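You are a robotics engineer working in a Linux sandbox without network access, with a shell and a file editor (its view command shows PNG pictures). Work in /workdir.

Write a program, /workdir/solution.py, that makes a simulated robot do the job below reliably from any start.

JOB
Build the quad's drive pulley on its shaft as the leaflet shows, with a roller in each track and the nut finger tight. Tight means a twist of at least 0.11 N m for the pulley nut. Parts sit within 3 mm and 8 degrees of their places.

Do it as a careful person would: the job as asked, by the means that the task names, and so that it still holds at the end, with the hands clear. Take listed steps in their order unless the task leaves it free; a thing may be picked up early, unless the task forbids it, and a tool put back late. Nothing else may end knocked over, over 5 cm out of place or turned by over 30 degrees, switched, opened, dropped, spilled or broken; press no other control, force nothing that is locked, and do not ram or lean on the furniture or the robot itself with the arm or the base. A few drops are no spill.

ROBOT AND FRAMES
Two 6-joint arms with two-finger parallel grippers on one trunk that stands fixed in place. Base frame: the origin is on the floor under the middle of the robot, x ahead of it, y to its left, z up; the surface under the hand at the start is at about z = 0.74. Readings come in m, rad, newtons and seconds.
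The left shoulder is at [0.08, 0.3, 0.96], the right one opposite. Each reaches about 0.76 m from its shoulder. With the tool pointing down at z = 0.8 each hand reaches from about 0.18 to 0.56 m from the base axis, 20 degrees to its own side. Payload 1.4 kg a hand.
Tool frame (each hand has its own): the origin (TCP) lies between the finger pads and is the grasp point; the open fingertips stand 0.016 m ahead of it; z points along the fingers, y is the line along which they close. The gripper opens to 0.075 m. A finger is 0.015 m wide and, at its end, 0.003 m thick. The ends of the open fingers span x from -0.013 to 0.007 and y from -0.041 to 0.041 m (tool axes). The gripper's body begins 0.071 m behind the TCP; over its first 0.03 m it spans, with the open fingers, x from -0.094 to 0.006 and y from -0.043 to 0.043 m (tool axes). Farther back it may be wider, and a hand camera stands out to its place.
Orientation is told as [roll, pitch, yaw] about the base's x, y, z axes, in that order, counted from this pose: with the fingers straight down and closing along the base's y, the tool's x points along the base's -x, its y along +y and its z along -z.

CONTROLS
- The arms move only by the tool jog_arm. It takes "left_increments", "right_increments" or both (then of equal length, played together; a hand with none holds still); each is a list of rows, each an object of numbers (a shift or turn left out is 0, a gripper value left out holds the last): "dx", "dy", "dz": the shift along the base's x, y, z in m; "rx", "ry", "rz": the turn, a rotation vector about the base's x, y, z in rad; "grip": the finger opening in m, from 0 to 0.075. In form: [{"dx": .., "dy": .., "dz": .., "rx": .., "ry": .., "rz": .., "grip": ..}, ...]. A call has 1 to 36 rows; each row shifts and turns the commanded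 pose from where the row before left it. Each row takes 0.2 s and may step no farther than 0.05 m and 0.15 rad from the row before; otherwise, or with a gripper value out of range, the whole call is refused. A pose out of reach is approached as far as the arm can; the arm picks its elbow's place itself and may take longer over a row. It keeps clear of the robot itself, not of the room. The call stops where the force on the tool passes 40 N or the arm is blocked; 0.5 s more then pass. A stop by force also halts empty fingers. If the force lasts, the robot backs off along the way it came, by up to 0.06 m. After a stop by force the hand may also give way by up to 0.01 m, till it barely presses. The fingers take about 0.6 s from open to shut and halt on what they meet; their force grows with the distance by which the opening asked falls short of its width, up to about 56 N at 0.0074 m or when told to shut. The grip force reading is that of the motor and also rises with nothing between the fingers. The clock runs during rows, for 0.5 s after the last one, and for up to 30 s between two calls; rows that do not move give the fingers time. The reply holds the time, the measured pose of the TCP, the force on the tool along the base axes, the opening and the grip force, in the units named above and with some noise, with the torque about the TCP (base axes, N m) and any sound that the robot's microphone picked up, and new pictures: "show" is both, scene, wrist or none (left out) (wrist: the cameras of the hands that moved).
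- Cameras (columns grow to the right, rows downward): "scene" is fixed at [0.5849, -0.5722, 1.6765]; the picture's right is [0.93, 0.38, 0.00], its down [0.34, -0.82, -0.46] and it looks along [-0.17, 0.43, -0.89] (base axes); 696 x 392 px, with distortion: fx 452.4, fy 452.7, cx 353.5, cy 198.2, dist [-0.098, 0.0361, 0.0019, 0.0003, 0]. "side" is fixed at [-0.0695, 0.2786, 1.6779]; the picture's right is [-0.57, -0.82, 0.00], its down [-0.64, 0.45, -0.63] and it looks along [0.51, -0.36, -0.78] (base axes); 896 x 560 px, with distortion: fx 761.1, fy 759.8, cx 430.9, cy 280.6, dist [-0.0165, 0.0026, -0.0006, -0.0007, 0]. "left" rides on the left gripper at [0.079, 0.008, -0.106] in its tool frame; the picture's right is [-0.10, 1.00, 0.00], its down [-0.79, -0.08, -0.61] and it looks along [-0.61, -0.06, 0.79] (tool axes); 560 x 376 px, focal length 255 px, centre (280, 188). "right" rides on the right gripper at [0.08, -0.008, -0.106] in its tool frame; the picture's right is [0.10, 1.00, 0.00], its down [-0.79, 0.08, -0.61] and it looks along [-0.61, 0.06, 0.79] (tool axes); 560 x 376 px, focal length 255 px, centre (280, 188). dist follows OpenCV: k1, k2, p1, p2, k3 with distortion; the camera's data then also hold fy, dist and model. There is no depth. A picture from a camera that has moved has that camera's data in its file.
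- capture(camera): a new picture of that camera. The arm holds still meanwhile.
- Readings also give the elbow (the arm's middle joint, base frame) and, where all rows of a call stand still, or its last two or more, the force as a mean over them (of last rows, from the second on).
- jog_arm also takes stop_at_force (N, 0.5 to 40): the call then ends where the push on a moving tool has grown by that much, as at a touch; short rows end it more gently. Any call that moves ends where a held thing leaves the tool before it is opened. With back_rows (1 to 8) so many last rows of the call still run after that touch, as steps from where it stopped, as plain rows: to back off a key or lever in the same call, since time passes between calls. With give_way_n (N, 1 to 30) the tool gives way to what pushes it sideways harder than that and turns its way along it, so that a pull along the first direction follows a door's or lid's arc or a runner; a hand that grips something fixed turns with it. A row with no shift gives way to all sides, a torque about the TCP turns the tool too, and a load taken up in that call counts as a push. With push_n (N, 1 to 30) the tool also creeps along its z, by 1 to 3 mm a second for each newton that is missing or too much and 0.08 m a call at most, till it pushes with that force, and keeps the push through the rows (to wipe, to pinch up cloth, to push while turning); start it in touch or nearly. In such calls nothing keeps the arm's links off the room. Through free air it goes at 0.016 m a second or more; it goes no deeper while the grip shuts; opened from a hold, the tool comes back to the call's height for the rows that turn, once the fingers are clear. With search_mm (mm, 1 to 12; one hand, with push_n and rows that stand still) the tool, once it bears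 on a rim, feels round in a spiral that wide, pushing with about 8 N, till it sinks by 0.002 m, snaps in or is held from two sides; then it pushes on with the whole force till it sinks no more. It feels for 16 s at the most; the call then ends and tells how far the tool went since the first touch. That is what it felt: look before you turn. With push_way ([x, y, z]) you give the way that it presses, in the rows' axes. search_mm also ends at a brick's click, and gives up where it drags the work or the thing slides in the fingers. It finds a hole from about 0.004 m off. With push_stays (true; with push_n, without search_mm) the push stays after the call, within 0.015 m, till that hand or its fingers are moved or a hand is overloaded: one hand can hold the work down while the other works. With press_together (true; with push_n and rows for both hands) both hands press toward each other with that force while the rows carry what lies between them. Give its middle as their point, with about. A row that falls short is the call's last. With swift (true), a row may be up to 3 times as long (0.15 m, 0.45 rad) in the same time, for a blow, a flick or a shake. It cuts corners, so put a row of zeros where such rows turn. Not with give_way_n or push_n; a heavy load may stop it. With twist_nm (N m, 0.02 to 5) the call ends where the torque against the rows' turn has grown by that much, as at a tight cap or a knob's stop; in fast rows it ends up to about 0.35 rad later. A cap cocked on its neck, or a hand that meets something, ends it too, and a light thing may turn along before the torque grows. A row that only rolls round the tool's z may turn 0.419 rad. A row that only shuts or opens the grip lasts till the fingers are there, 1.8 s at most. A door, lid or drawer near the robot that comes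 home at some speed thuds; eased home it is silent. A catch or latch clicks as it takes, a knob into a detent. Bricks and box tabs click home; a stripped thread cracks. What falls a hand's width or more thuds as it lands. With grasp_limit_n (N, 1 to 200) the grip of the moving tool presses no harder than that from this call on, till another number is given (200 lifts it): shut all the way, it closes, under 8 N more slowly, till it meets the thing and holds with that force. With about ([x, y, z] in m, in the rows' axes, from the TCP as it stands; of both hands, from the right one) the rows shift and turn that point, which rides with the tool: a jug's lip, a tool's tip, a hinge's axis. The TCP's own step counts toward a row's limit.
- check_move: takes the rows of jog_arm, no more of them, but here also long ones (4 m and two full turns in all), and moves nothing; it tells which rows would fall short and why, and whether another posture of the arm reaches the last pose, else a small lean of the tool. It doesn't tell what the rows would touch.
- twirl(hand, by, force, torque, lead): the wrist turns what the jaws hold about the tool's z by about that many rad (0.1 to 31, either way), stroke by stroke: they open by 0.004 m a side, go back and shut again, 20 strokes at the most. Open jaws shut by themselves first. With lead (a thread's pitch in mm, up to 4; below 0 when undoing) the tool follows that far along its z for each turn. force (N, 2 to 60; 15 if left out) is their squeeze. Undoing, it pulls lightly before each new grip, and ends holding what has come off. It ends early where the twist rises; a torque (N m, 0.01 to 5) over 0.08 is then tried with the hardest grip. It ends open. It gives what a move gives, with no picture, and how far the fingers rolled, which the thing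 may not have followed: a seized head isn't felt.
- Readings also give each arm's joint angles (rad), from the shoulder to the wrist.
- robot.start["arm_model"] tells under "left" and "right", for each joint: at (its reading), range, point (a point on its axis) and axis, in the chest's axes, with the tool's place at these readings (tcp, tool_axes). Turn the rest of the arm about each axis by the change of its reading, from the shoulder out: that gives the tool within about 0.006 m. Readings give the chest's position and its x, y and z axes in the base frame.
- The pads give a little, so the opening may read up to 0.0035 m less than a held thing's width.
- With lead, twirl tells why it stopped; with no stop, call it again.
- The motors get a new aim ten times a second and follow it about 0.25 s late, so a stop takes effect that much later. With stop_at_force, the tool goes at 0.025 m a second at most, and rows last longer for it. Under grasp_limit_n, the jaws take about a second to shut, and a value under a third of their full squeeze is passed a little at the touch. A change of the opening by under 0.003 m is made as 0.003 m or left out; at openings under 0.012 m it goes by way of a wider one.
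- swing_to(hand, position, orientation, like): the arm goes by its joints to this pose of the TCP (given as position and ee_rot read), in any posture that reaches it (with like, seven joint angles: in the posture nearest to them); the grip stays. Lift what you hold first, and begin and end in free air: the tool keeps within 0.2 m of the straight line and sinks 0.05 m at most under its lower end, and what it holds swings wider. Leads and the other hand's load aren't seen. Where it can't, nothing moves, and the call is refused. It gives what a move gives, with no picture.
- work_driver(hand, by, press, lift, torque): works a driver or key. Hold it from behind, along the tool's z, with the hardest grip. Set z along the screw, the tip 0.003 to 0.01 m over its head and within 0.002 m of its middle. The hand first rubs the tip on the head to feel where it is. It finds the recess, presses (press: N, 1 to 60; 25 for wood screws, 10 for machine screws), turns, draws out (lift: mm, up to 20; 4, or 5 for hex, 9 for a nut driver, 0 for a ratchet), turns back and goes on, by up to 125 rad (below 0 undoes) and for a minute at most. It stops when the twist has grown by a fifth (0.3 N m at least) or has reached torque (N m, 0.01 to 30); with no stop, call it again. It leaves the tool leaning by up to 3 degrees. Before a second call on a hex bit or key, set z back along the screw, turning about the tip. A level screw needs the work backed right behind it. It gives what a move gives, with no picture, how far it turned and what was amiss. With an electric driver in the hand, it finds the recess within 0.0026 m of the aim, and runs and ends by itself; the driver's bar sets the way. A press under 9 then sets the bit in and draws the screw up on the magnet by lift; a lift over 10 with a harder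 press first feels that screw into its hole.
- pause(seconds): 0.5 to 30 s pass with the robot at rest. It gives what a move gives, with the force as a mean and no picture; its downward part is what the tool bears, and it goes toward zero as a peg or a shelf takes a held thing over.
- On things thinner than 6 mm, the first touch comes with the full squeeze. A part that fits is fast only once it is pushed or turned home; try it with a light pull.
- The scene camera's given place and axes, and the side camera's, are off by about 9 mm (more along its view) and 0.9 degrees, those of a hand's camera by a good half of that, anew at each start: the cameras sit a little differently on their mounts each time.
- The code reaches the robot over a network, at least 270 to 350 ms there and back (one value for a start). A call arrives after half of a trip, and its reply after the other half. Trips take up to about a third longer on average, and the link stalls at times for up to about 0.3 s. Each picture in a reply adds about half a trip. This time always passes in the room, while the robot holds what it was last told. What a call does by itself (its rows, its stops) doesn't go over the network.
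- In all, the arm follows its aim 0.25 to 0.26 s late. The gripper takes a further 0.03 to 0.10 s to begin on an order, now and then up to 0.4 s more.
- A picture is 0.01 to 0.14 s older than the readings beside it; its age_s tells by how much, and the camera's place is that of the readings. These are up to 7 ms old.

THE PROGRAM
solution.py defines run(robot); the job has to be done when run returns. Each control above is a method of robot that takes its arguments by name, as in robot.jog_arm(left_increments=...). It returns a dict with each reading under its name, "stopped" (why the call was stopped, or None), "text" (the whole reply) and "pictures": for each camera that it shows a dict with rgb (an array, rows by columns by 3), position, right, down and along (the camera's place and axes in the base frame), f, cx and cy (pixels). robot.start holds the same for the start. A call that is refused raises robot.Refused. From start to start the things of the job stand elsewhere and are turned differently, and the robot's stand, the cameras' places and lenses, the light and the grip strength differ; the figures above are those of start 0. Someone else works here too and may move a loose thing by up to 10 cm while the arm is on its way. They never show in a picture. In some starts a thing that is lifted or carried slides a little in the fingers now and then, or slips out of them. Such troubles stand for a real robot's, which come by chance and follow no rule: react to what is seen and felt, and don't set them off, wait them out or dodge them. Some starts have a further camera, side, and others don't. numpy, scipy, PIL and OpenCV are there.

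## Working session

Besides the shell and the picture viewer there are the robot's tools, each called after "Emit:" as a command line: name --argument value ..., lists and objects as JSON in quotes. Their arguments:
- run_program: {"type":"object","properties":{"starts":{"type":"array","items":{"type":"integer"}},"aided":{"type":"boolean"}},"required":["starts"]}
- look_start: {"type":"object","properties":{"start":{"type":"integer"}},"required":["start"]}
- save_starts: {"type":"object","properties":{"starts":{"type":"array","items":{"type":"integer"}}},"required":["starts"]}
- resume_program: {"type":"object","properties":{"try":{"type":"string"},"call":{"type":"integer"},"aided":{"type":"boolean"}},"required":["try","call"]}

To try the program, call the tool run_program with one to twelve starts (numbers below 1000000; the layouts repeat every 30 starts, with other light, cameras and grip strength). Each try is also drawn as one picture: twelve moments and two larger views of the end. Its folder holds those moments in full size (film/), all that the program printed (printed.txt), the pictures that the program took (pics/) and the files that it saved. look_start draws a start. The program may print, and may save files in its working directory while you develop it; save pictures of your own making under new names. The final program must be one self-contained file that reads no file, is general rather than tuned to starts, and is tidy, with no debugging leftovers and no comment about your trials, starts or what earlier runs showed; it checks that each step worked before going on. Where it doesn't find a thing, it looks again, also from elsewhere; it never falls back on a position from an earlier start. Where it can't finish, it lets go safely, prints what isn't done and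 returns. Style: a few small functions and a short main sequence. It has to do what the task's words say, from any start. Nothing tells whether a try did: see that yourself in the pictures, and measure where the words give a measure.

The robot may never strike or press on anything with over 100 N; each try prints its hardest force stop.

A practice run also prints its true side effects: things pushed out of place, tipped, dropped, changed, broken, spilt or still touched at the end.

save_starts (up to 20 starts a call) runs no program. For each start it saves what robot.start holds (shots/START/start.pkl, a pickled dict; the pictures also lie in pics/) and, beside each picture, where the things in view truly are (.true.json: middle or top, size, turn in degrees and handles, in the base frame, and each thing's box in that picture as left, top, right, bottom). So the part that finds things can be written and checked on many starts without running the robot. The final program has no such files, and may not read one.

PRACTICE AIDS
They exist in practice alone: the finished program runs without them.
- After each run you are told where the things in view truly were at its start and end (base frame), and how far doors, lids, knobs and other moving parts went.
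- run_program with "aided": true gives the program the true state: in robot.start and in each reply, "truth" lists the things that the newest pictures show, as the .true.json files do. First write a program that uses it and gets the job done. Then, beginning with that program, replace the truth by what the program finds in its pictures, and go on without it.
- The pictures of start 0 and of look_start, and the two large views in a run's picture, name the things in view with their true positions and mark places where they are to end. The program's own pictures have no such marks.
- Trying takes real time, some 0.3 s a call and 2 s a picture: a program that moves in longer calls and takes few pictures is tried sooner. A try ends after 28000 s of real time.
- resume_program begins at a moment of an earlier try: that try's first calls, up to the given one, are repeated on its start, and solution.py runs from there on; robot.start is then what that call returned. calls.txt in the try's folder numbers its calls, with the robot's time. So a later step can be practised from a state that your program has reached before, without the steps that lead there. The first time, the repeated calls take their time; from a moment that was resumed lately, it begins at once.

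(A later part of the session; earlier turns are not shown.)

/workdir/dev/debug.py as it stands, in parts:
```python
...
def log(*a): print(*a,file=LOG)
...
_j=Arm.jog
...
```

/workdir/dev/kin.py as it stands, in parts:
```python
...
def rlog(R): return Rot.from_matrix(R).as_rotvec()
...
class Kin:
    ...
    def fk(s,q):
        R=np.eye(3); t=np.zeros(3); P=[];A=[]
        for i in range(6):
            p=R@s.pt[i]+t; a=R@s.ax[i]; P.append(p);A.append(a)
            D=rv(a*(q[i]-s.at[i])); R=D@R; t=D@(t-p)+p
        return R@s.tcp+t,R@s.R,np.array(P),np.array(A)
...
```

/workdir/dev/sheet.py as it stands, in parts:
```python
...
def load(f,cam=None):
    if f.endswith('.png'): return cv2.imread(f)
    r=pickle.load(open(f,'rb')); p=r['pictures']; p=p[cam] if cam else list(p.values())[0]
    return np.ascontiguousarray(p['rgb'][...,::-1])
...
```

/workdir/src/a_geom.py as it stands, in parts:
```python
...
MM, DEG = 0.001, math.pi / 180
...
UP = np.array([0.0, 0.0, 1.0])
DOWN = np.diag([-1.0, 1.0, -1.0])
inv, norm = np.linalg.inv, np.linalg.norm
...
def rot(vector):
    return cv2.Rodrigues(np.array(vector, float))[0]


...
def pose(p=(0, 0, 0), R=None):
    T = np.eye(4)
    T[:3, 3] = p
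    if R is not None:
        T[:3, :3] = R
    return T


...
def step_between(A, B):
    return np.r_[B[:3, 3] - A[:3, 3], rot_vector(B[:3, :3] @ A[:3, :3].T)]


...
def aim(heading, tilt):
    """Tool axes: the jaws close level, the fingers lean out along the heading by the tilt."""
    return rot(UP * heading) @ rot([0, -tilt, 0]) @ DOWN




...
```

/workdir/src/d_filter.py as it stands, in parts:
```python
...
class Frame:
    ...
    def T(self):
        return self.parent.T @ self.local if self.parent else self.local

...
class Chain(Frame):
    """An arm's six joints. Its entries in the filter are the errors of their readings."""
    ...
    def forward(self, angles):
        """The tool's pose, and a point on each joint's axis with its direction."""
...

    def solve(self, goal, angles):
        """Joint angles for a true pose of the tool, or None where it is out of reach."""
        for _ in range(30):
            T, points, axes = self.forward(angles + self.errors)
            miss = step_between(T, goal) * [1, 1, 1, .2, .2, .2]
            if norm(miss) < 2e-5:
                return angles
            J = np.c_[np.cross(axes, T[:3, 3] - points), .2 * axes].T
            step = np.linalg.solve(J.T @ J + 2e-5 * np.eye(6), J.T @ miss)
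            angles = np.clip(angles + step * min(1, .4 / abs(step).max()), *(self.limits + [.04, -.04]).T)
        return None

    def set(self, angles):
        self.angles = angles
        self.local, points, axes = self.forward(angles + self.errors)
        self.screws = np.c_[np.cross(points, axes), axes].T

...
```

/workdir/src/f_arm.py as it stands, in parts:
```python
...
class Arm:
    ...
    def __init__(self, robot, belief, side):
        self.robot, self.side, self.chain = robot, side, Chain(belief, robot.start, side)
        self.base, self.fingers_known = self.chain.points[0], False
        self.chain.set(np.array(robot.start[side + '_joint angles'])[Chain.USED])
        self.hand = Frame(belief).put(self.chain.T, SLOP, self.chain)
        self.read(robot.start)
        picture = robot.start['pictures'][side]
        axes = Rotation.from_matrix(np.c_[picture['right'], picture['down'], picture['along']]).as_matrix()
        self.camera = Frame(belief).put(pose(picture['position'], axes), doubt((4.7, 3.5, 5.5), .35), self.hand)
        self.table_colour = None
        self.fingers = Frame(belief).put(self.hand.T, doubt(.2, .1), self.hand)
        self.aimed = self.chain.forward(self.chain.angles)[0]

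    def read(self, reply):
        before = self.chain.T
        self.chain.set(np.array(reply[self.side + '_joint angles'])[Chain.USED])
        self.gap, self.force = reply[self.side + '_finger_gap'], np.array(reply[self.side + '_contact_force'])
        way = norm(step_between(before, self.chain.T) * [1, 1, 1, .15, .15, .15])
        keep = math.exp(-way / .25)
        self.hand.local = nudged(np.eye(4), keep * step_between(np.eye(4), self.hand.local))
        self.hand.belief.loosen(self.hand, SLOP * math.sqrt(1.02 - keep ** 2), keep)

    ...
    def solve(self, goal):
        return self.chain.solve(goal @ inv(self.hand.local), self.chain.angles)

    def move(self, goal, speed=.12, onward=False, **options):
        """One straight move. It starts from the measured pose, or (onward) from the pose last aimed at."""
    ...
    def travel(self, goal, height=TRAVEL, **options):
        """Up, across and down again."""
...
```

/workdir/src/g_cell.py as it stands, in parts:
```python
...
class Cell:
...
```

View /workdir/start0/pics/000_side.png

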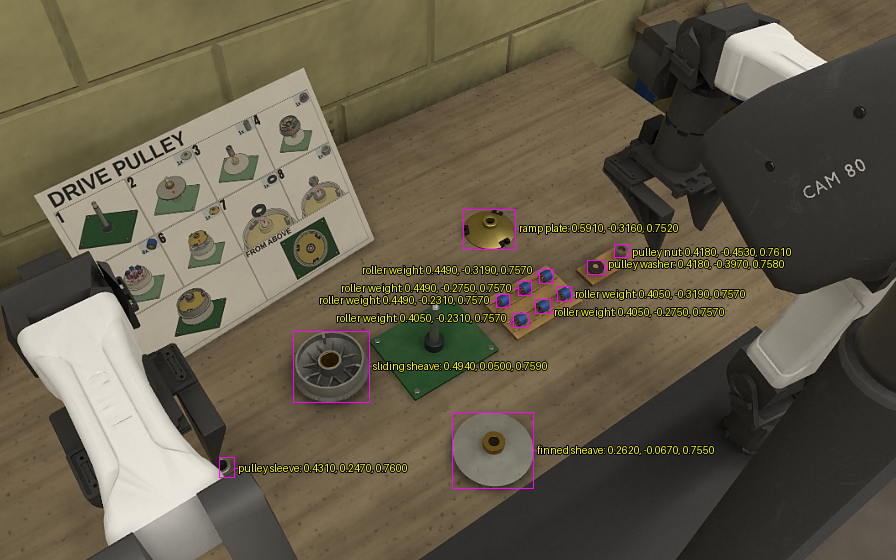

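```bash
cd /workdir && ls runs/011_start4/pics | head -100 | tr '\n' ' '; cat dev/sheet.py; cat dev/vis1.py | head -90
```

```text
000_left.json 000_left.png 000_right.json 000_right.png 000_scene.json 000_scene.png 000_side.json 000_side.png 003_right.json 003_right.png 006_right.json 006_right.png 009_right.json 009_right.png 011_right.json 011_right.png 015_left.json 015_left.png 018_left.json 018_left.png 020_left.json 020_left.png 023_left.json 023_left.png 026_left.json 026_left.png 030_left.json 030_left.png 034_left.json 034_left.png 040_left.json 040_left.png 044_left.json 044_left.png 046_left.json 046_left.png 048_left.json 048_left.png 051_left.json 051_left.png 053_left.json 053_left.png 078_left.json 078_left.png 082_left.json 082_left.png 087_left.json 087_left.png 091_left.json 091_left.png 094_left.json 094_left.png 103_left.json 103_left.png 107_left.json 107_left.png 109_left.json 109_left.png 111_left.json 111_left.png 114_left.json 114_left.png 116_left.json 116_left.png 126_left.json 126_left.png 130_left.json 130_left.png 133_left.json 133_left.png 137_left.json 137_left.png 140_left.json 140_left.png 148_left.json 148_left.png 152_left.json 152_left.png 154_left.json 154_left.png 156_left.json 156_left.png 158_left.json 158_left.png 161_left.json 161_left.png 177_left.json 177_left.png 181_left.json 181_left.png import sys,pickle,cv2,numpy as np,glob
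def load(f,cam=None):
    if f.endswith('.png'): return cv2.imread(f)
    r=pickle.load(open(f,'rb')); p=r['pictures']; p=p[cam] if cam else list(p.values())[0]
    return np.ascontiguousarray(p['rgb'][...,::-1])
def sheet(ims,cols,out='/workdir/tmp/a.png'):
    h=max(i.shape[0] for i in ims); w=max(i.shape[1] for i in ims)
    ims=[cv2.copyMakeBorder(i,0,h-i.shape[0],0,w-i.shape[1],0) for i in ims]
    ims+= [np.zeros_like(ims[0])]*(-len(ims)%cols)
    cv2.imwrite(out,np.vstack([np.hstack(ims[k:k+cols]) for k in range(0,len(ims),cols)]))
if __name__=='__main__':
    cols=int(sys.argv[1]); sc=float(sys.argv[2]); crop=eval(sys.argv[3]); ims=[]
    for f in sys.argv[4:]:
        im=load(f)
        if crop: im=im[crop[1]:crop[3],crop[0]:crop[2]]
        im=cv2.resize(im,None,fx=sc,fy=sc,interpolation=cv2.INTER_CUBIC if sc>=1 else cv2.INTER_AREA)
        cv2.putText(im,f.split('/')[-1][:-4],(3,14),0,.5,(0,255,255)); ims.append(im)
    sheet(ims,cols)
exec(open('/workdir/src/a_geom.py').read()); exec(open('/workdir/src/b_shape.py').read())
import pickle,glob,json,sheet
from types import SimpleNamespace as NS
from kin import rpy
def sample(img,uv):
    m=uv.reshape(-1,uv.shape[-2],2).astype(np.float32); return cv2.remap(img,m[...,0],m[...,1],cv2.INTER_LINEAR).reshape(uv.shape[:-1]+img.shape[2:])
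class View:
    def __init__(s,pic,side=None,white=None):
        s.rgb=pic['rgb']; s.T0=pose(pic['position'],Rotation.from_matrix(np.c_[pic['right'],pic['down'],pic['along']]).as_matrix()); s.T=s.T0.copy()
        s.f=pic['f']; s.c=np.array([pic['cx'],pic['cy']])-.5
        im=cv2.GaussianBlur(s.rgb.astype(np.float32),(0,0),.6); im/=np.median(im[:150].reshape(-1,3),0)
        s.img=im@np.float32([[1/3,-1,-.5],[1/3,0,1],[1/3,1,-.5]])
        s.free=cv2.erode(np.ones(im.shape[:2],np.uint8),np.ones((7,7)),borderValue=0)
        if side:
            import vis0; vis0.mask_fingers(s,side)
    def project(s,P):
        Q=(P-s.T[:3,3])@s.T[:3,:3]; return s.f*Q[...,:2]/np.maximum(Q[...,2:],.01)+s.c
def outline(v,b,bodies):
    sh,T=b; eye=v.T[:3,3]; E=sh.edges(apply(inv(T),eye)); P=apply(T,E[:,:3]); uv=v.project(P)
    t,w=[v.project(P+1e-4*E[:,k:k+3]@T[:3,:3].T)-uv for k in(3,6)]; n=np.c_[-t[:,1],t[:,0]]/(norm(t,axis=1)[:,None]+1e-12); n*=np.where((n*w).sum(1)<0,-1,1)[:,None]
    ok=sample(v.free,uv)>0
    for s2,T2 in bodies:
        if len(s2.hull) and ok.any(): Ti=inv(T2); ok&=~s2.hides(apply(Ti,P),apply(Ti,eye))
    return P,uv,n,ok,E[:,9:]
def search(v,uv,n,K,w):
    s=np.arange(-w-1,w+1.01,.5); prof=sample(v.img,uv[:,None]+s[None,:,None]*n[:,None]); g=prof[:,2:]-prof[:,:-2]; s=s[1:-1]
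    e=np.where(K.any(1)[:,None],(g*K[:,None]).sum(2),norm(g*[1,1,1.5],axis=2))
    c=e[:,1:-1]; pk=(c>=e[:,:-2])&(c>=e[:,2:]); sc=pk*np.sqrt(np.clip(c,0,.3))*np.exp(-(s[1:-1]/w)**2*1.5)*(c>.025)
    i=sc.argmax(1)+1; k=np.arange(len(uv)); a,b,c=e[k,i-1],e[k,i],e[k,i+1]
    return s[i]+np.clip(.25*(a-c)/np.minimum(a-2*b+c,-1e-6),-.25,.25),np.clip(b/.08,0,1)*(sc.max(1)>0)
def field(v,blur):
    g=np.stack([cv2.Sobel(v.img,-1,1,0),cv2.Sobel(v.img,-1,0,1)])/8; g/=np.sqrt((g*g).sum((0,3),keepdims=True)+.04**2)
    return [cv2.GaussianBlur(x,(0,0),blur) for x in g]
def shift(F,uv,n,K,w,st=1.5):
    g=np.arange(-w,w+.1,st); S=np.stack(np.meshgrid(g,g),-1).reshape(-1,2); K=K/(norm(K,axis=1)[:,None]+1e-9)
    sc=sum((sample(F[k],S[:,None]+uv[None])*(K*n[:,k:k+1])).sum((1,2)) for k in(0,1))/len(uv)
    return S[sc.argmax()],sc.max()
def jac(v,P,n,o):
    Q=(P-v.T[:3,3])@v.T[:3,:3]; g=v.f/Q[:,2:]*np.c_[n,-(n*Q[:,:2]).sum(1)/Q[:,2]]@v.T[:3,:3].T
    return np.c_[g,np.cross(P-o,g)]
def draw(v,bodies,sc=3,crop=None):
    im=cv2.resize(np.ascontiguousarray(v.rgb[...,::-1]),None,fx=sc,fy=sc,interpolation=cv2.INTER_CUBIC)
    for b in bodies:
        P,uv,n,ok,K=outline(v,b,bodies)
        for p in uv[ok]: cv2.circle(im,tuple((((p+.5)*sc-.5)*16).astype(int)),18,(0,0,255),-1,cv2.LINE_AA,4)
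    return im if crop is None else im[crop[1]*sc:crop[3]*sc,crop[0]*sc:crop[2]*sc]
def bundle(views,make,dims,free,widths,vsig=(.01,.04),dsig=3.):
    """make(d,view) -> list of (shape,pose); fits the views' poses and the dimensions"""
    d0=dict(dims); nv=len(views); n=6*nv+len(free)
    for w in widths:
        H=np.zeros((n,n)); g=np.zeros(n); res=[]
        for i,v in enumerate(views):
            bodies=make(NS(**dims),v); alt=[make(NS(**{**dims,k:dims[k]+.001}),v) for k in free]
            for j,b in enumerate(bodies):
                P,uv,nn,ok,K=outline(v,b,bodies)
                if ok.sum()<8: continue
                r,wt=search(v,uv[ok],nn[ok],K[ok],w); wt=wt/(1+(r/(.25*w))**2)/.5**2; Jb=jac(v,P[ok],nn[ok],v.T[:3,3]); eye=apply(inv(b[1]),v.T[:3,3])
                cols=[]
                for A in alt:
                    E=A[j][0].edges(eye); cols.append((Jb[:,:3]*(apply(A[j][1],E[:,:3])-P)[ok]).sum(1)/.001 if len(E)==len(P) else 0*r)
                Jm=np.column_stack([-Jb]+cols); ix=np.r_[6*i:6*i+6,6*nv:n]
                H[np.ix_(ix,ix)]+=Jm.T@(wt[:,None]*Jm); g[ix]+=Jm.T@(wt*r); res.append(r[wt>0])
        sig=np.r_[np.tile(np.repeat(vsig,3),nv),[dsig]*len(free)]
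        e=np.r_[np.ravel([step_between(v.T,v.T0) for v in views]),[d0[k]-dims[k] for k in free]]
        x=np.linalg.solve(H+np.diag(sig**-2.),g+e/sig**2)
        for i,v in enumerate(views): v.T=nudged(v.T,x[6*i:6*i+6])
        for k,key in enumerate(free): dims[key]+=x[6*nv+k]
    return round(float(np.median(abs(np.concatenate(res)))),3)
def coarse(v,bodies,w=40,spin=None):
    best=None; T=v.T.copy(); F=field(v,1.5)
    for a in np.radians(np.arange(-8,8.1,2)):
        v.T=T@pose(R=rot([0,0,a])) if spin is None else turned(T,spin,UP*a); o=[outline(v,b,bodies) for b in bodies]
        uv,n,K=[np.vstack([x[k][x[3]] for x in o]) for k in(1,2,4)]; k=max(1,len(uv)//250)
        s,sc=shift(F,uv[::k],n[::k],K[::k],w)
        if best is None or sc>best[0]: best=(sc,s,v.T,uv.mean(0))
    sc,s,T,c=best; a=np.r_[(c-v.c)/v.f,1]; b=np.r_[(c+s-v.c)/v.f,1]; a/=norm(a); b/=norm(b)
    v.T=T@pose(R=rot(np.cross(b,a))); return sc
def show(d): print({k:round(float(v),2) for k,v in d.items()})
G=lambda p:sorted(glob.glob('/workdir/runs/'+p))
```

```bash
cd /workdir && P=runs/011_start4/pics; python dev/sheet.py 3 3 "(190,60,380,270)" $P/040_left.png $P/103_left.png $P/116_left.png $P/148_left.png $P/053_left.png $P/126_left.png
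```

```text
(no output)
```

View /workdir/tmp/a.png

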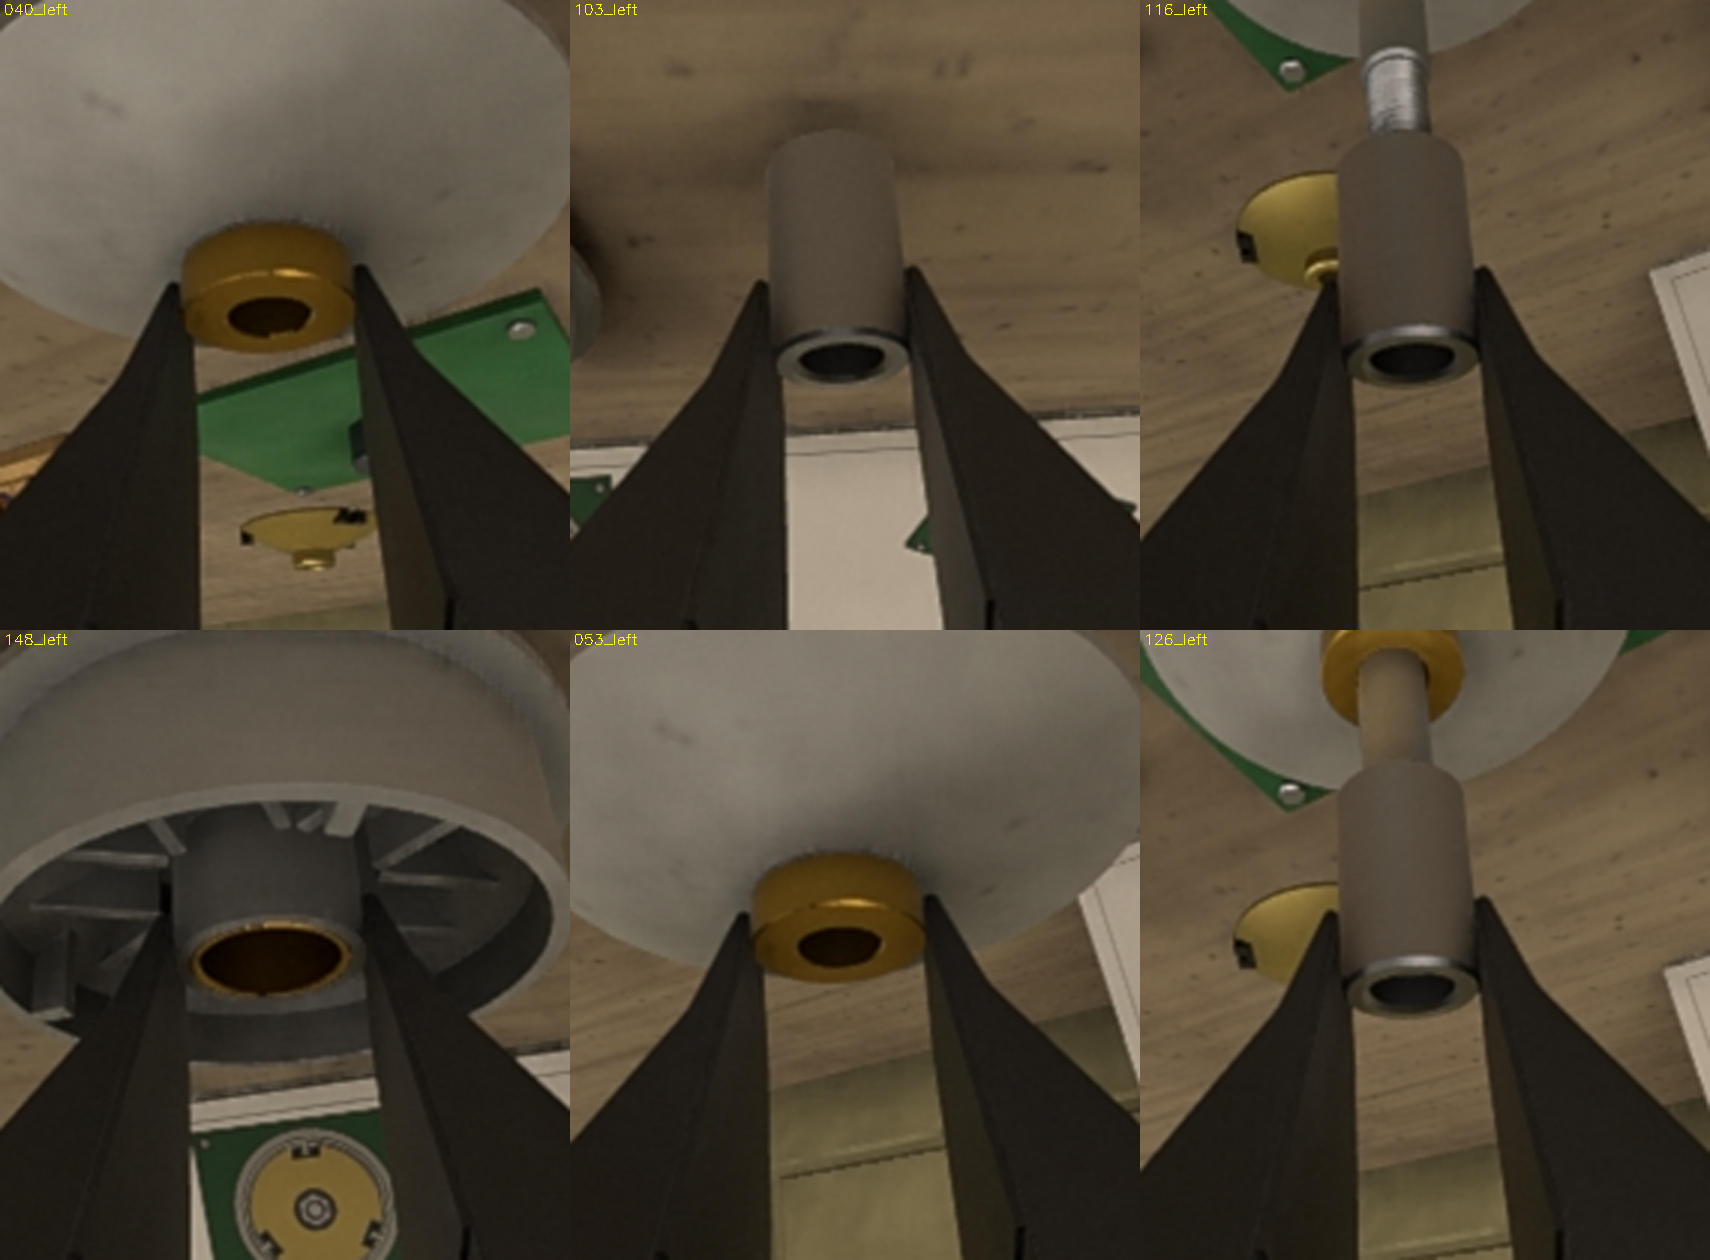

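```bash
cd /workdir && cat > dev/ex6.py <<'EOF'
def run(robot):
    cell=Cell(robot); arm=cell.arms[0]
    arm.travel(pose((.48,-.08,.9),aim(25*DEG,30*DEG)))
    arm.move(pose((.48,-.08,.87),aim(25*DEG,30*DEG)))
    R=rot(UP*25*DEG); T0=arm.chain.T; q0=arm.chain.angles; cmd=np.zeros(3)
    def go(d,rows=1,rest=0,tag=''):
        nonlocal cmd
        cmd=cmd+d; r=_j(arm,np.r_[R@d*MM,0,0,0],rows,rest); s=step_between(T0,arm.chain.T)
        log(tag,f"{r['time']:.1f}",cmd,R.T@s[:3]/MM,(arm.chain.angles-q0)*1000,R.T@arm.force)
    Z=np.zeros(3); X,Y,U=np.eye(3)
    for k in range(3): go(Z,tag='0')
    for d in (Y,-Y,X,-X):
        for k in range(5): go(.5*d)
        go(Z,tag='0')
    for k in range(6): go(2*U)
    for k in range(6): go(-2*U)
    go(Z,10,tag='0')
    for d in (Y,-Y,X,-X): go(2*d,1,4,'r')
EOF
dev/mk dev/ex6.py
```

```text
931 solution.py
```

Emit:
run_program --starts '[4]'

```text
start 4: the program ran to its end; ended at 56 s after 47 calls; force stops 0; side effects: none; picture: runs/012_start4/film.png
truly, at the start (base frame, m): finned sheave middle [0.341, 0.144, 0.755], turned 167.0 degrees; pulley sleeve middle [0.581, 0.346, 0.76], turned 115.0 degrees; sliding sheave middle [0.614, 0.235, 0.759], turned -114.0 degrees; roller weight middle [0.455, -0.031, 0.757], turned 0.0 degrees; roller weight middle [0.455, -0.075, 0.757], turned 0.0 degrees; roller weight middle [0.455, -0.119, 0.757], turned 0.0 degrees; roller weight middle [0.499, -0.031, 0.757], turned 0.0 degrees; roller weight middle [0.499, -0.075, 0.757], turned 0.0 degrees; roller weight middle [0.499, -0.119, 0.757], turned 0.0 degrees; ramp plate middle [0.642, -0.013, 0.752], turned -32.0 degrees; pulley washer middle [0.468, -0.197, 0.758], turned -90.0 degrees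; pulley nut middle [0.468, -0.253, 0.761], turned -90.0 degrees
truly, at the end (base frame, m): finned sheave middle [0.341, 0.144, 0.755], turned 167.0 degrees; pulley sleeve middle [0.581, 0.346, 0.76], turned 115.0 degrees; sliding sheave middle [0.614, 0.235, 0.759], turned -114.0 degrees; roller weight middle [0.455, -0.031, 0.757], turned 0.0 degrees; roller weight middle [0.455, -0.075, 0.757], turned 0.0 degrees; roller weight middle [0.455, -0.119, 0.757], turned 0.0 degrees; roller weight middle [0.499, -0.031, 0.757], turned 0.0 degrees; roller weight middle [0.499, -0.075, 0.757], turned 0.0 degrees; roller weight middle [0.499, -0.119, 0.757], turned 0.0 degrees; ramp plate middle [0.642, -0.013, 0.752], turned -32.0 degrees; pulley washer middle [0.468, -0.197, 0.758], turned -90.0 degrees; pulley nut middle [0.468, -0.253, 0.761], turned -90.0 degrees
```

```bash
cd /workdir && cat runs/012*/log.txt
```

```text
1 4s r travel d[208.5 368.0 -97.0] lag[-2.3 -1.1  1.2 -0.0  0.4  0.1] F[-6.1 -4.3 -1.2] Tz-0.02 g74.9 
2 4s r travel d[  2.3   1.1 -21.2] lag[ 2.1  0.9  2.8  0.2 -0.3  0.0] F[1.4 0.4 1.8] Tz0.00 g74.9 
3 6s r  d[ -2.1  -0.9 -32.8] lag[-0.1  1.0 -0.1  0.0 -0.0  0.1] F[1.0 0.1 0.4] Tz0.04 g74.9 
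0 6.8 [0.0 0.0 0.0] [ 0.0 -0.5 -0.0] [-1.0  0.0  0.0  0.0  0.0  0.0] [-0.2 -0.8  0.1]
0 7.8 [0.0 0.0 0.0] [ 0.0 -0.5 -0.0] [-1.0  0.0  0.0  0.0  0.0  0.0] [-0.1 -0.3  0.6]
0 8.8 [0.0 0.0 0.0] [ 0.0 -0.5 -0.0] [-1.0  0.0  0.0  0.0  0.0  0.0] [-0.6 -0.4  1.6]
 9.9 [0.0 0.5 0.0] [ 0.0 -0.5 -0.0] [-1.0  0.0  0.0  0.0  0.0  0.0] [-0.1  0.0  1.2]
 10.9 [0.0 1.0 0.0] [-0.2 -0.0 -0.9] [0.0 2.0 0.0 0.0 0.0 0.0] [ 0.3 -0.9 -1.4]
 11.9 [0.0 1.5 0.0] [ 0.0  1.0 -1.7] [ 2.0  4.0  0.0 -2.0  0.0  0.0] [-1.8 -1.0  1.5]
 12.9 [0.0 2.0 0.0] [ 0.1  0.7 -1.6] [ 2.0  4.0  0.0 -2.0  2.0  2.0] [-2.3 -0.8  0.1]
 13.9 [0.0 2.5 0.0] [ 0.0  1.7 -1.6] [ 4.0  4.0  0.0 -2.0  2.0  2.0] [-1.4 -0.4  0.1]
0 14.9 [0.0 2.5 0.0] [ 0.0  1.7 -1.6] [ 4.0  4.0  0.0 -2.0  2.0  2.0] [-0.1 -0.3  0.6]
 16.0 [0.0 2.0 0.0] [ 0.0  1.7 -1.6] [ 4.0  4.0  0.0 -2.0  2.0  2.0] [-0.2 -0.8  0.3]
 17.0 [0.0 1.5 0.0] [ 0.1  0.7 -1.6] [ 2.0  4.0  0.0 -2.0  2.0  2.0] [-0.3 -0.1  0.9]
 18.0 [0.0 1.0 0.0] [ 0.0  1.7 -1.6] [ 4.0  4.0  0.0 -2.0  2.0  2.0] [-0.0 -1.0  0.4]
 19.0 [0.0 0.5 0.0] [ 0.1  0.7 -1.6] [ 2.0  4.0  0.0 -2.0  2.0  2.0] [-0.7 -0.4  0.2]
 20.0 [0.0 0.0 0.0] [ 0.1  0.7 -1.6] [ 2.0  4.0  0.0 -2.0  2.0  2.0] [-1.1  0.6  0.7]
0 21.0 [0.0 0.0 0.0] [ 0.1  0.7 -1.6] [ 2.0  4.0  0.0 -2.0  2.0  2.0] [-0.9  1.2  0.0]
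 22.0 [0.5 0.0 0.0] [ 0.1 -0.2 -1.6] [ 0.0  4.0  0.0 -2.0  2.0  2.0] [-1.0  0.2  0.2]
 23.1 [1.0 0.0 0.0] [ 0.4 -0.7 -2.2] [-1.0  7.0 -3.0  0.0  2.0  2.0] [ 2.4  0.6 -0.1]
 24.1 [1.5 0.0 0.0] [ 0.6 -0.2 -3.0] [ 0.0  9.0 -3.0 -2.0  2.0  2.0] [-1.4  0.0  0.4]
 25.1 [2.0 0.0 0.0] [ 1.7 -0.2 -2.6] [ 0.0 11.0 -7.0 -2.0  2.0  2.0] [-2.8 -0.1  0.0]
 26.2 [2.5 0.0 0.0] [ 1.7 -0.2 -2.6] [ 0.0 11.0 -7.0 -2.0  2.0  2.0] [-1.9 -0.5 -0.9]
0 27.2 [2.5 0.0 0.0] [ 1.7 -0.2 -2.6] [ 0.0 11.0 -7.0 -2.0  2.0  2.0] [-0.7 -0.6  0.1]
 28.2 [2.0 0.0 0.0] [ 1.7 -0.2 -2.6] [ 0.0 11.0 -7.0 -2.0  2.0  2.0] [-2.4  0.1 -0.2]
 29.2 [1.5 0.0 0.0] [ 1.7 -0.2 -2.6] [ 0.0 11.0 -7.0 -2.0  2.0  2.0] [-2.6  0.1  0.7]
 30.3 [1.0 0.0 0.0] [ 1.7 -0.2 -2.6] [ 0.0 11.0 -7.0 -2.0  2.0  2.0] [ 0.7 -0.4 -0.1]
 31.3 [0.5 0.0 0.0] [ 0.4 -0.2 -3.9] [ 0.0 11.0 -3.0 -2.0  2.0  2.0] [ 1.5  0.4 -0.4]
 32.3 [0.0 0.0 0.0] [ 0.4 -0.2 -3.9] [ 0.0 11.0 -3.0 -2.0  2.0  2.0] [1.6 0.0 0.1]
0 33.3 [0.0 0.0 0.0] [ 0.4 -0.2 -3.9] [ 0.0 11.0 -3.0 -2.0  2.0  2.0] [ 1.4 -0.1 -0.8]
 34.3 [0.0 0.0 2.0] [ 0.2 -0.8 -3.1] [-1.0  9.0 -3.0  0.0  2.0  0.0] [ 6.1  1.5 -0.8]
 35.4 [0.0 0.0 4.0] [-1.0 -0.3 -3.5] [ 0.0  9.0 -3.0  5.0  2.0  2.0] [ 0.4  0.9 -1.4]
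 36.4 [0.0 0.0 6.0] [-1.4 -0.3 -2.8] [ 0.0  9.0 -7.0 12.0  2.0  2.0] [-0.7 -0.2 -1.7]
 37.4 [0.0 0.0 8.0] [-0.7 -0.3 -0.7] [  0.0   7.0 -12.0  17.0   2.0   2.0] [ 0.4  0.5 -1.3]
 38.4 [ 0.0  0.0 10.0] [-1.2 -0.3  2.9] [  0.0   0.0 -16.0  27.0   2.0   2.0] [1.5 0.6 0.2]
 39.4 [ 0.0  0.0 12.0] [-0.6 -0.3  4.6] [  0.0   0.0 -23.0  34.0   2.0   2.0] [ 0.5  0.2 -1.5]
 40.4 [ 0.0  0.0 10.0] [-0.6  0.7  4.6] [  2.0   0.0 -23.0  34.0   2.0   2.0] [ 1.2 -0.5  0.0]
 41.4 [0.0 0.0 8.0] [-0.3  1.6  3.9] [  4.0   0.0 -19.0  27.0   2.0   2.0] [-5.1 -1.4 -0.8]
 42.5 [0.0 0.0 6.0] [ 0.9 -0.2  4.3] [  0.0   0.0 -19.0  22.0   2.0   2.0] [1.9 0.2 1.6]
 43.5 [0.0 0.0 4.0] [ 0.5 -0.2  3.1] [  0.0   0.0 -14.0  17.0   2.0   2.0] [ 0.0  0.5 -0.9]
 44.5 [0.0 0.0 2.0] [-0.2 -0.3  0.9] [ 0.0  0.0 -5.0  8.0  2.0  2.0] [-1.5 -0.4 -0.7]
 45.5 [0.0 0.0 0.0] [-0.4  1.6 -1.4] [ 4.0  2.0  2.0 -2.0  2.0  2.0] [-5.7 -1.0  0.4]
0 48.3 [0.0 0.0 0.0] [-0.3 -0.3 -1.4] [ 0.0  2.0  2.0 -2.0  2.0  2.0] [-0.8 -0.2  0.2]
r 50.2 [0.0 2.0 0.0] [-0.4  1.6 -1.4] [ 4.0  2.0  2.0 -2.0  2.0  2.0] [-0.9 -1.3  0.5]
r 52.0 [0.0 0.0 0.0] [-0.3 -0.3 -1.4] [ 0.0  2.0  2.0 -2.0  2.0  2.0] [-0.6 -0.4 -0.2]
r 53.8 [2.0 0.0 0.0] [ 0.5 -0.2 -2.4] [ 0.0  7.0 -2.0 -2.0  2.0  2.0] [-2.7  0.1  0.6]
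r 55.6 [0.0 0.0 0.0] [ 0.5 -0.2 -2.4] [ 0.0  7.0 -2.0 -2.0  2.0  2.0] [ 0.1 -0.8  0.1]
```

```bash
cd /workdir && cat dev/kin.py dev/an1.py | head -50; head -c 1500 runs/012_start4/calls.txt; ls runs/012_start4 runs/005_start0 | head -40
```

```text
import numpy as np, math
from scipy.spatial.transform import Rotation as Rot
DOWN=np.diag([-1.,1.,-1.])
def rv(v): return Rot.from_rotvec(v).as_matrix()
def rpy(r): return Rot.from_euler('xyz',r).as_matrix()@DOWN
def torpy(R): return Rot.from_matrix(R@DOWN.T).as_euler('xyz')
def rlog(R): return Rot.from_matrix(R).as_rotvec()
J=[0,1,3,4,5,6]
class Kin:
    def __init__(s,start,side):
        m=start['arm_model'][side]; C=np.array(start['chest axes']).T; c=np.array(start['chest position'])
        s.at=np.array(m['at'])[J]; s.lim=np.array(m['range'])[J]
        s.pt=np.array(m['point'])[J]@C.T+c; s.ax=np.array(m['axis'])[J]@C.T; s.ax/=np.linalg.norm(s.ax,axis=1)[:,None]
        s.tcp=C@np.array(m['tcp'])+c; s.R=Rot.from_matrix(C@np.array(m['tool_axes']).T).as_matrix()
    def fk(s,q):
        R=np.eye(3); t=np.zeros(3); P=[];A=[]
        for i in range(6):
            p=R@s.pt[i]+t; a=R@s.ax[i]; P.append(p);A.append(a)
            D=rv(a*(q[i]-s.at[i])); R=D@R; t=D@(t-p)+p
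        return R@s.tcp+t,R@s.R,np.array(P),np.array(A)
    def ik(s,p,R,q=None,margin=0.03,n=60):
        q=s.at.copy() if q is None else np.array(q)
        for _ in range(n):
            p0,R0,P,A=s.fk(q)
            e=np.r_[p-p0,0.2*rlog(R@R0.T)]
            if np.linalg.norm(e)<1e-4: break
            Jm=np.vstack([np.cross(A,p0-P).T,0.2*A.T])
            d=np.linalg.solve(Jm.T@Jm+1e-4*np.eye(6),Jm.T@e); d*=min(1,0.4/abs(d).max())
            q=np.clip(q+d,s.lim[:,0]+margin,s.lim[:,1]-margin)
        return q,np.linalg.norm(e)
def tool(yaw,tilt): return rv([0,0,yaw])@rv([0,-tilt,0])@DOWN
from kin import *
import pickle,glob
np.set_printoptions(suppress=True,precision=1,linewidth=200)
log=pickle.load(open(glob.glob('../runs/008*/log.pkl')[0],'rb')); k=Kin(pickle.load(open('../shots/25/start.pkl','rb')),'right')
def ik(p,R,q):
    for _ in range(8):
        p0,R0,P,A=k.fk(q); q=q+np.linalg.solve(np.vstack([np.cross(A,p0-P).T,A.T]),np.r_[p-p0,rlog(R@R0.T)])
    return q
QC=np.array([ik(l[2],l[3],l[6]) for l in log])*1000; Q=np.array([ik(l[4],l[5],l[6]) for l in log])*1000
print(Q[0])
for i in list(range(1,26))+list(range(len(log)-8,len(log))): print(log[i][0][:2],'dcmd',QC[i]-QC[i-1],'dq',Q[i]-Q[i-1],'err',Q[i]-QC[i])
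E=Q-QC; print('mean',E.mean(0),'std',E.std(0),'min',E.min(0),'max',E.max(0))
1 3.5 s jog_arm
2 4.5 s jog_arm
3 5.8 s jog_arm
4 6.8 s jog_arm
5 7.8 s jog_arm
6 8.8 s jog_arm
7 9.9 s jog_arm
8 10.9 s jog_arm
9 11.9 s jog_arm
10 12.9 s jog_arm
11 13.9 s jog_arm
12 14.9 s jog_arm
13 16.0 s jog_arm
14 17.0 s jog_arm
15 18.0 s jog_arm
16 19.0 s jog_arm
17 20.0 s jog_arm
18 21.0 s jog_arm
19 22.0 s jog_arm
20 23.1 s jog_arm
21 24.1 s jog_arm
22 25.1 s jog_arm
23 26.2 s jog_arm
24 27.2 s jog_arm
25 28.2 s jog_arm
26 29.2 s jog_arm
27 30.3 s jog_arm
28 31.3 s jog_arm
29 32.3 s jog_arm
30 33.3 s jog_arm
31 34.3 s jog_arm
32 35.4 s jog_arm
33 36.4 s jog_arm
34 37.4 s jog_arm
35 38.4 s jog_arm
36 39.4 s jog_arm
37 40.4 s jog_arm
38 41.4 s jog_arm
39 42.5 s jog_arm
40 43.5 s jog_arm
41 44.5 s jog_arm
42 45.5 s jog_arm
43 48.3 s jog_arm
44 50.2 s jog_arm
45 52.0 s jog_arm
46 53.8 s jog_arm
47 55.6 s jog_arm
runs/005_start0:
001_fin.pkl
002_fin.pkl
003_fin.pkl
004_shaft.pkl
005_shaft.pkl
006_roll.pkl
007_roll.pkl
008_nut.pkl
009_ramp.pkl
010_sleeve.pkl
011_sleeve.pkl
012_slid.pkl
calls.txt
film
film.png
pics
printed.txt
solution.py

runs/012_start4:
calls.txt
film
film.png
log.txt
pics
printed.txt
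solution.py
```

```bash
cd /workdir/dev && python - <<'EOF'
from kin import *
import pickle,glob
np.set_printoptions(suppress=True,precision=2,linewidth=200)
log=pickle.load(open(glob.glob('../runs/008*/log.pkl')[0],'rb')); k=Kin(pickle.load(open('../shots/25/start.pkl','rb')),'right')
def ik(p,R,q):
    for _ in range(8):
        p0,R0,P,A=k.fk(q); q=q+np.linalg.solve(np.vstack([np.cross(A,p0-P).T,A.T]),np.r_[p-p0,rlog(R@R0.T)])
    return q
for l in log[:26]:
    p,R,_,_=k.fk(np.array(l[6])); print(l[0][:3],(l[2]-log[0][2])*1000,(l[4]-log[0][4])*1000,(p-l[4])*1000,rlog(R@l[5].T)*1000,(np.array(l[6])-log[0][6])*1000)
EOF
```

```text
pla [0. 0. 0.] [0. 0. 0.] [ 0.21 -0.2   0.43] [ 0.76 -1.31 -1.61] [0. 0. 0. 0. 0. 0.]
pla [-0.31  1.24  1.36] [-0.9  1.6  0.3] [0.43 0.19 0.79] [ 2.04 -1.65 -0.11] [ 4.  0. -2.  0.  0.  0.]
pla [0.28 0.89 2.42] [0.  1.5 1.2] [-0.4   0.33  0.39] [ 0.93  0.01 -0.11] [ 4.  0. -4.  2.  0.  0.]
pla [-0.03  0.63  2.58] [0.  1.5 1.2] [-0.4   0.33  0.39] [ 0.93  0.01 -0.11] [ 4.  0. -4.  2.  0.  0.]
pla [-0.34  0.37  2.74] [0.1 1.3 1.3] [ 0.07 -0.31  0.29] [ 0.93  0.01 -2.11] [ 2.  0. -4.  2.  0.  0.]
pla [-4.04  0.48  3.04] [-3.5  1.2 -1.4] [ 0.85 -0.47  0.02] [ 0.75 -1.31 -1.61] [ 5. -1.  7.  0.  1.  0.]
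pla [-4.15  0.69  6.03] [-3.7  1.5  0.2] [ 0.02 -0.05  0.11] [0.92 0.01 0.88] [ 7. -5.  7.  3.  0.  0.]
pla [-4.05  0.61  7.42] [-4.   1.1  0.5] [ 0.38 -0.82  0.08] [ 0.92  0.   -1.12] [ 5. -5.  5.  8.  0.  0.]
pla [-3.66  0.92  8.51] [-4.2  1.2  2.4] [0.36 0.14 0.88] [ 2.04 -1.65  0.88] [ 7. -7. -2. 15.  0.  0.]
pla [-3.07  1.13  7.71] [-4.2  1.2  2.3] [0.26 0.07 0.02] [0.92 0.01 0.88] [ 7. -5. -2. 15.  0.  0.]
pla [-0.94  0.69  6.84] [-1.7  1.6  5.2] [0.34 0.2  0.08] [-0.51 -0.95 -0.1 ] [  5.  -5. -11.  15.   0.   0.]
pla [-1.31 -0.15  3.07] [-1.9  2.2  2.6] [0.27 0.44 0.4 ] [0.94 0.02 0.89] [ 7. -7.  3. -2.  1.  0.]
pla [-1.49 -1.59  1.89] [-2.   0.1  0.1] [ 0.23 -0.41  0.18] [ 0.37  0.84 -0.11] [ 2. -7. 12. -5.  0.  0.]
pla [-1.56 -0.92  3.22] [-2.5  0.7 -0.6] [ 0.16 -0.37 -0.09] [-0.35  0.36 -0.61] [ 4. -5. 12. -5.  1.  0.]
pla [-1.14 -0.86  5.25] [-2.3 -0.5 -0.2] [ 0.31  0.05 -0.07] [-0.19  1.67 -0.12] [ 2. -5. 10. -2.  0.  0.]
pla [ 0.75 -0.71  7.25] [-1.1  0.9  4. ] [-0.11  0.39  0.5 ] [0.93 0.01 1.89] [ 4. -7. -4.  8.  0.  0.]
pla [ 1.44 -1.95  5.04] [-0.5  0.5  3.9] [-0.05  0.01 -0.29] [-0.18  1.68 -0.11] [ 2. -5. -4.  7.  0.  0.]
pla [ 1.53 -2.79  2.93] [ 1.1 -0.2  3.9] [ 0.48 -0.41  0.12] [-1.17 -0.18 -2.88] [-2. -5. -4.  2.  0. -2.]
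pla [ 0.02 -2.93  0.83] [-0.6 -0.4  0.3] [ 0.58 -0.05  0.47] [ 1.94 -1.72 -1.88] [  0.  -7.  12. -11.   0.  -2.]
pla [ 0.2  -2.88  2.32] [-0.4 -0.9  0.3] [ 0.61 -0.72  0.3 ] [-1.45 -1.56 -1.14] [-2. -7. 12. -9.  0. -4.]
pla [-1.87 -2.7   1.76] [-1.9 -0.1 -1.1] [ 0.41 -0.12  0.55] [ 1.94 -1.71  0.12] [  2.  -7.  16. -11.   0.  -2.]
pla [-2.44 -3.33  2.59] [-3.1 -1.1 -1.6] [ 0.52  0.15 -0.11] [ 0.66 -1.37 -0.37] [  2.  -8.  21. -11.   0.  -2.]
pla [-1.81 -2.96  3.93] [-2.6 -2.3 -1.5] [ 0.36 -0.84 -0.53] [-1.56  1.96 -2.37] [-2. -8. 21. -7.  0. -2.]
pla [-1.69 -1.38  5.16] [-3.1 -0.3  0.1] [0.38 0.27 0.42] [ 1.39 -0.88  0.12] [ 4. -8. 12. -2.  1. -2.]
pla [-1.06 -1.81  4.8 ] [-2.4 -0.3  1.1] [ 0.6  -0.13  0.08] [-0.45  0.3  -0.37] [ 2. -8. 10. -2.  0. -2.]
pla [ 1.54 -1.83  3.81] [-0.5 -0.2  3.1] [ 0.85 -0.01  0.39] [ 0.66 -1.37 -2.38] [ 0. -8.  3. -2.  0. -2.]
```

```bash
cd /workdir && python - <<'EOF'
import re
s=open('src/d_filter.py').read()
a=s.index("    def solve(self, goal, angles):"); b=s.index("    def set(self, angles):")
s=s[:a]+'''    def toward(self, goal, angles):
        """How far the tool is from a goal, and a step of the joints that brings it nearer."""
        T, points, axes = self.forward(angles)
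        miss = step_between(T, goal) * [1, 1, 1, .2, .2, .2]
        J = np.c_[np.cross(axes, T[:3, 3] - points), .2 * axes].T
        step = np.linalg.solve(J.T @ J + 2e-5 * np.eye(6), J.T @ miss)
        return norm(miss), step * min(1, .4 / (abs(step).max() + 1e-9))

    def solve(self, goal):
        """Joint readings for a true pose of the tool, or None where it is out of reach."""
        angles = self.angles
        for _ in range(30):
            miss, step = self.toward(goal, angles + self.errors)
            if miss < 2e-5:
                return angles
            angles = np.clip(angles + step, *(self.limits + [.04, -.04]).T)
        return None

    def read(self, reply, side):
        """Takes the joint angles, made finer by the reading of the tool's pose."""
        angles = np.array(reply[side + '_joint angles'])[self.USED]
        T = pose(reply[side + '_position'], Rotation.from_euler('xyz', reply[side + '_ee_rot']).as_matrix() @ DOWN)
        for _ in range(2):
            angles = angles + self.toward(T, angles)[1]
        self.set(angles)

'''+s[b:]
open('src/d_filter.py','w').write(s)
s=open('src/f_arm.py').read()
s=s.replace("self.chain.set(np.array(robot.start[side + '_joint angles'])[Chain.USED])","self.chain.read(robot.start, side)")
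s=s.replace("self.chain.set(np.array(reply[self.side + '_joint angles'])[Chain.USED])","self.chain.read(reply, self.side)")
s=s.replace("self.chain.solve(goal @ inv(self.hand.local), self.chain.angles)","self.chain.solve(goal @ inv(self.hand.local))")
open('src/f_arm.py','w').write(s)
EOF
sed -i 's/(arm.chain.angles-q0)\*1000,R.T@arm.force)/(arm.chain.angles-q0)*1000)/' dev/ex6.py; dev/mk dev/ex6.py
```

```text
945 solution.py
```

Emit:
run_program --starts '[4]'

```text
start 4: the program ran to its end; ended at 56 s after 47 calls; force stops 0; side effects: none; picture: runs/013_start4/film.png
truly, at the start (base frame, m): finned sheave middle [0.341, 0.144, 0.755], turned 167.0 degrees; pulley sleeve middle [0.581, 0.346, 0.76], turned 115.0 degrees; sliding sheave middle [0.614, 0.235, 0.759], turned -114.0 degrees; roller weight middle [0.455, -0.031, 0.757], turned 0.0 degrees; roller weight middle [0.455, -0.075, 0.757], turned 0.0 degrees; roller weight middle [0.455, -0.119, 0.757], turned 0.0 degrees; roller weight middle [0.499, -0.031, 0.757], turned 0.0 degrees; roller weight middle [0.499, -0.075, 0.757], turned 0.0 degrees; roller weight middle [0.499, -0.119, 0.757], turned 0.0 degrees; ramp plate middle [0.642, -0.013, 0.752], turned -32.0 degrees; pulley washer middle [0.468, -0.197, 0.758], turned -90.0 degrees; pulley nut middle [0.468, -0.253, 0.761], turned -90.0 degrees
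truly, at the end (base frame, m): finned sheave middle [0.341, 0.144, 0.755], turned 167.0 degrees; pulley sleeve middle [0.581, 0.346, 0.76], turned 115.0 degrees; sliding sheave middle [0.614, 0.235, 0.759], turned -114.0 degrees; roller weight middle [0.455, -0.031, 0.757], turned 0.0 degrees; roller weight middle [0.455, -0.075, 0.757], turned 0.0 degrees; roller weight middle [0.455, -0.119, 0.757], turned 0.0 degrees; roller weight middle [0.499, -0.031, 0.757], turned 0.0 degrees; roller weight middle [0.499, -0.075, 0.757], turned 0.0 degrees; roller weight middle [0.499, -0.119, 0.757], turned 0.0 degrees; ramp plate middle [0.642, -0.013, 0.752], turned -32.0 degrees; pulley washer middle [0.468, -0.197, 0.758], turned -90.0 degrees; pulley nut middle [0.468, -0.253, 0.761], turned -90.0 degrees
```

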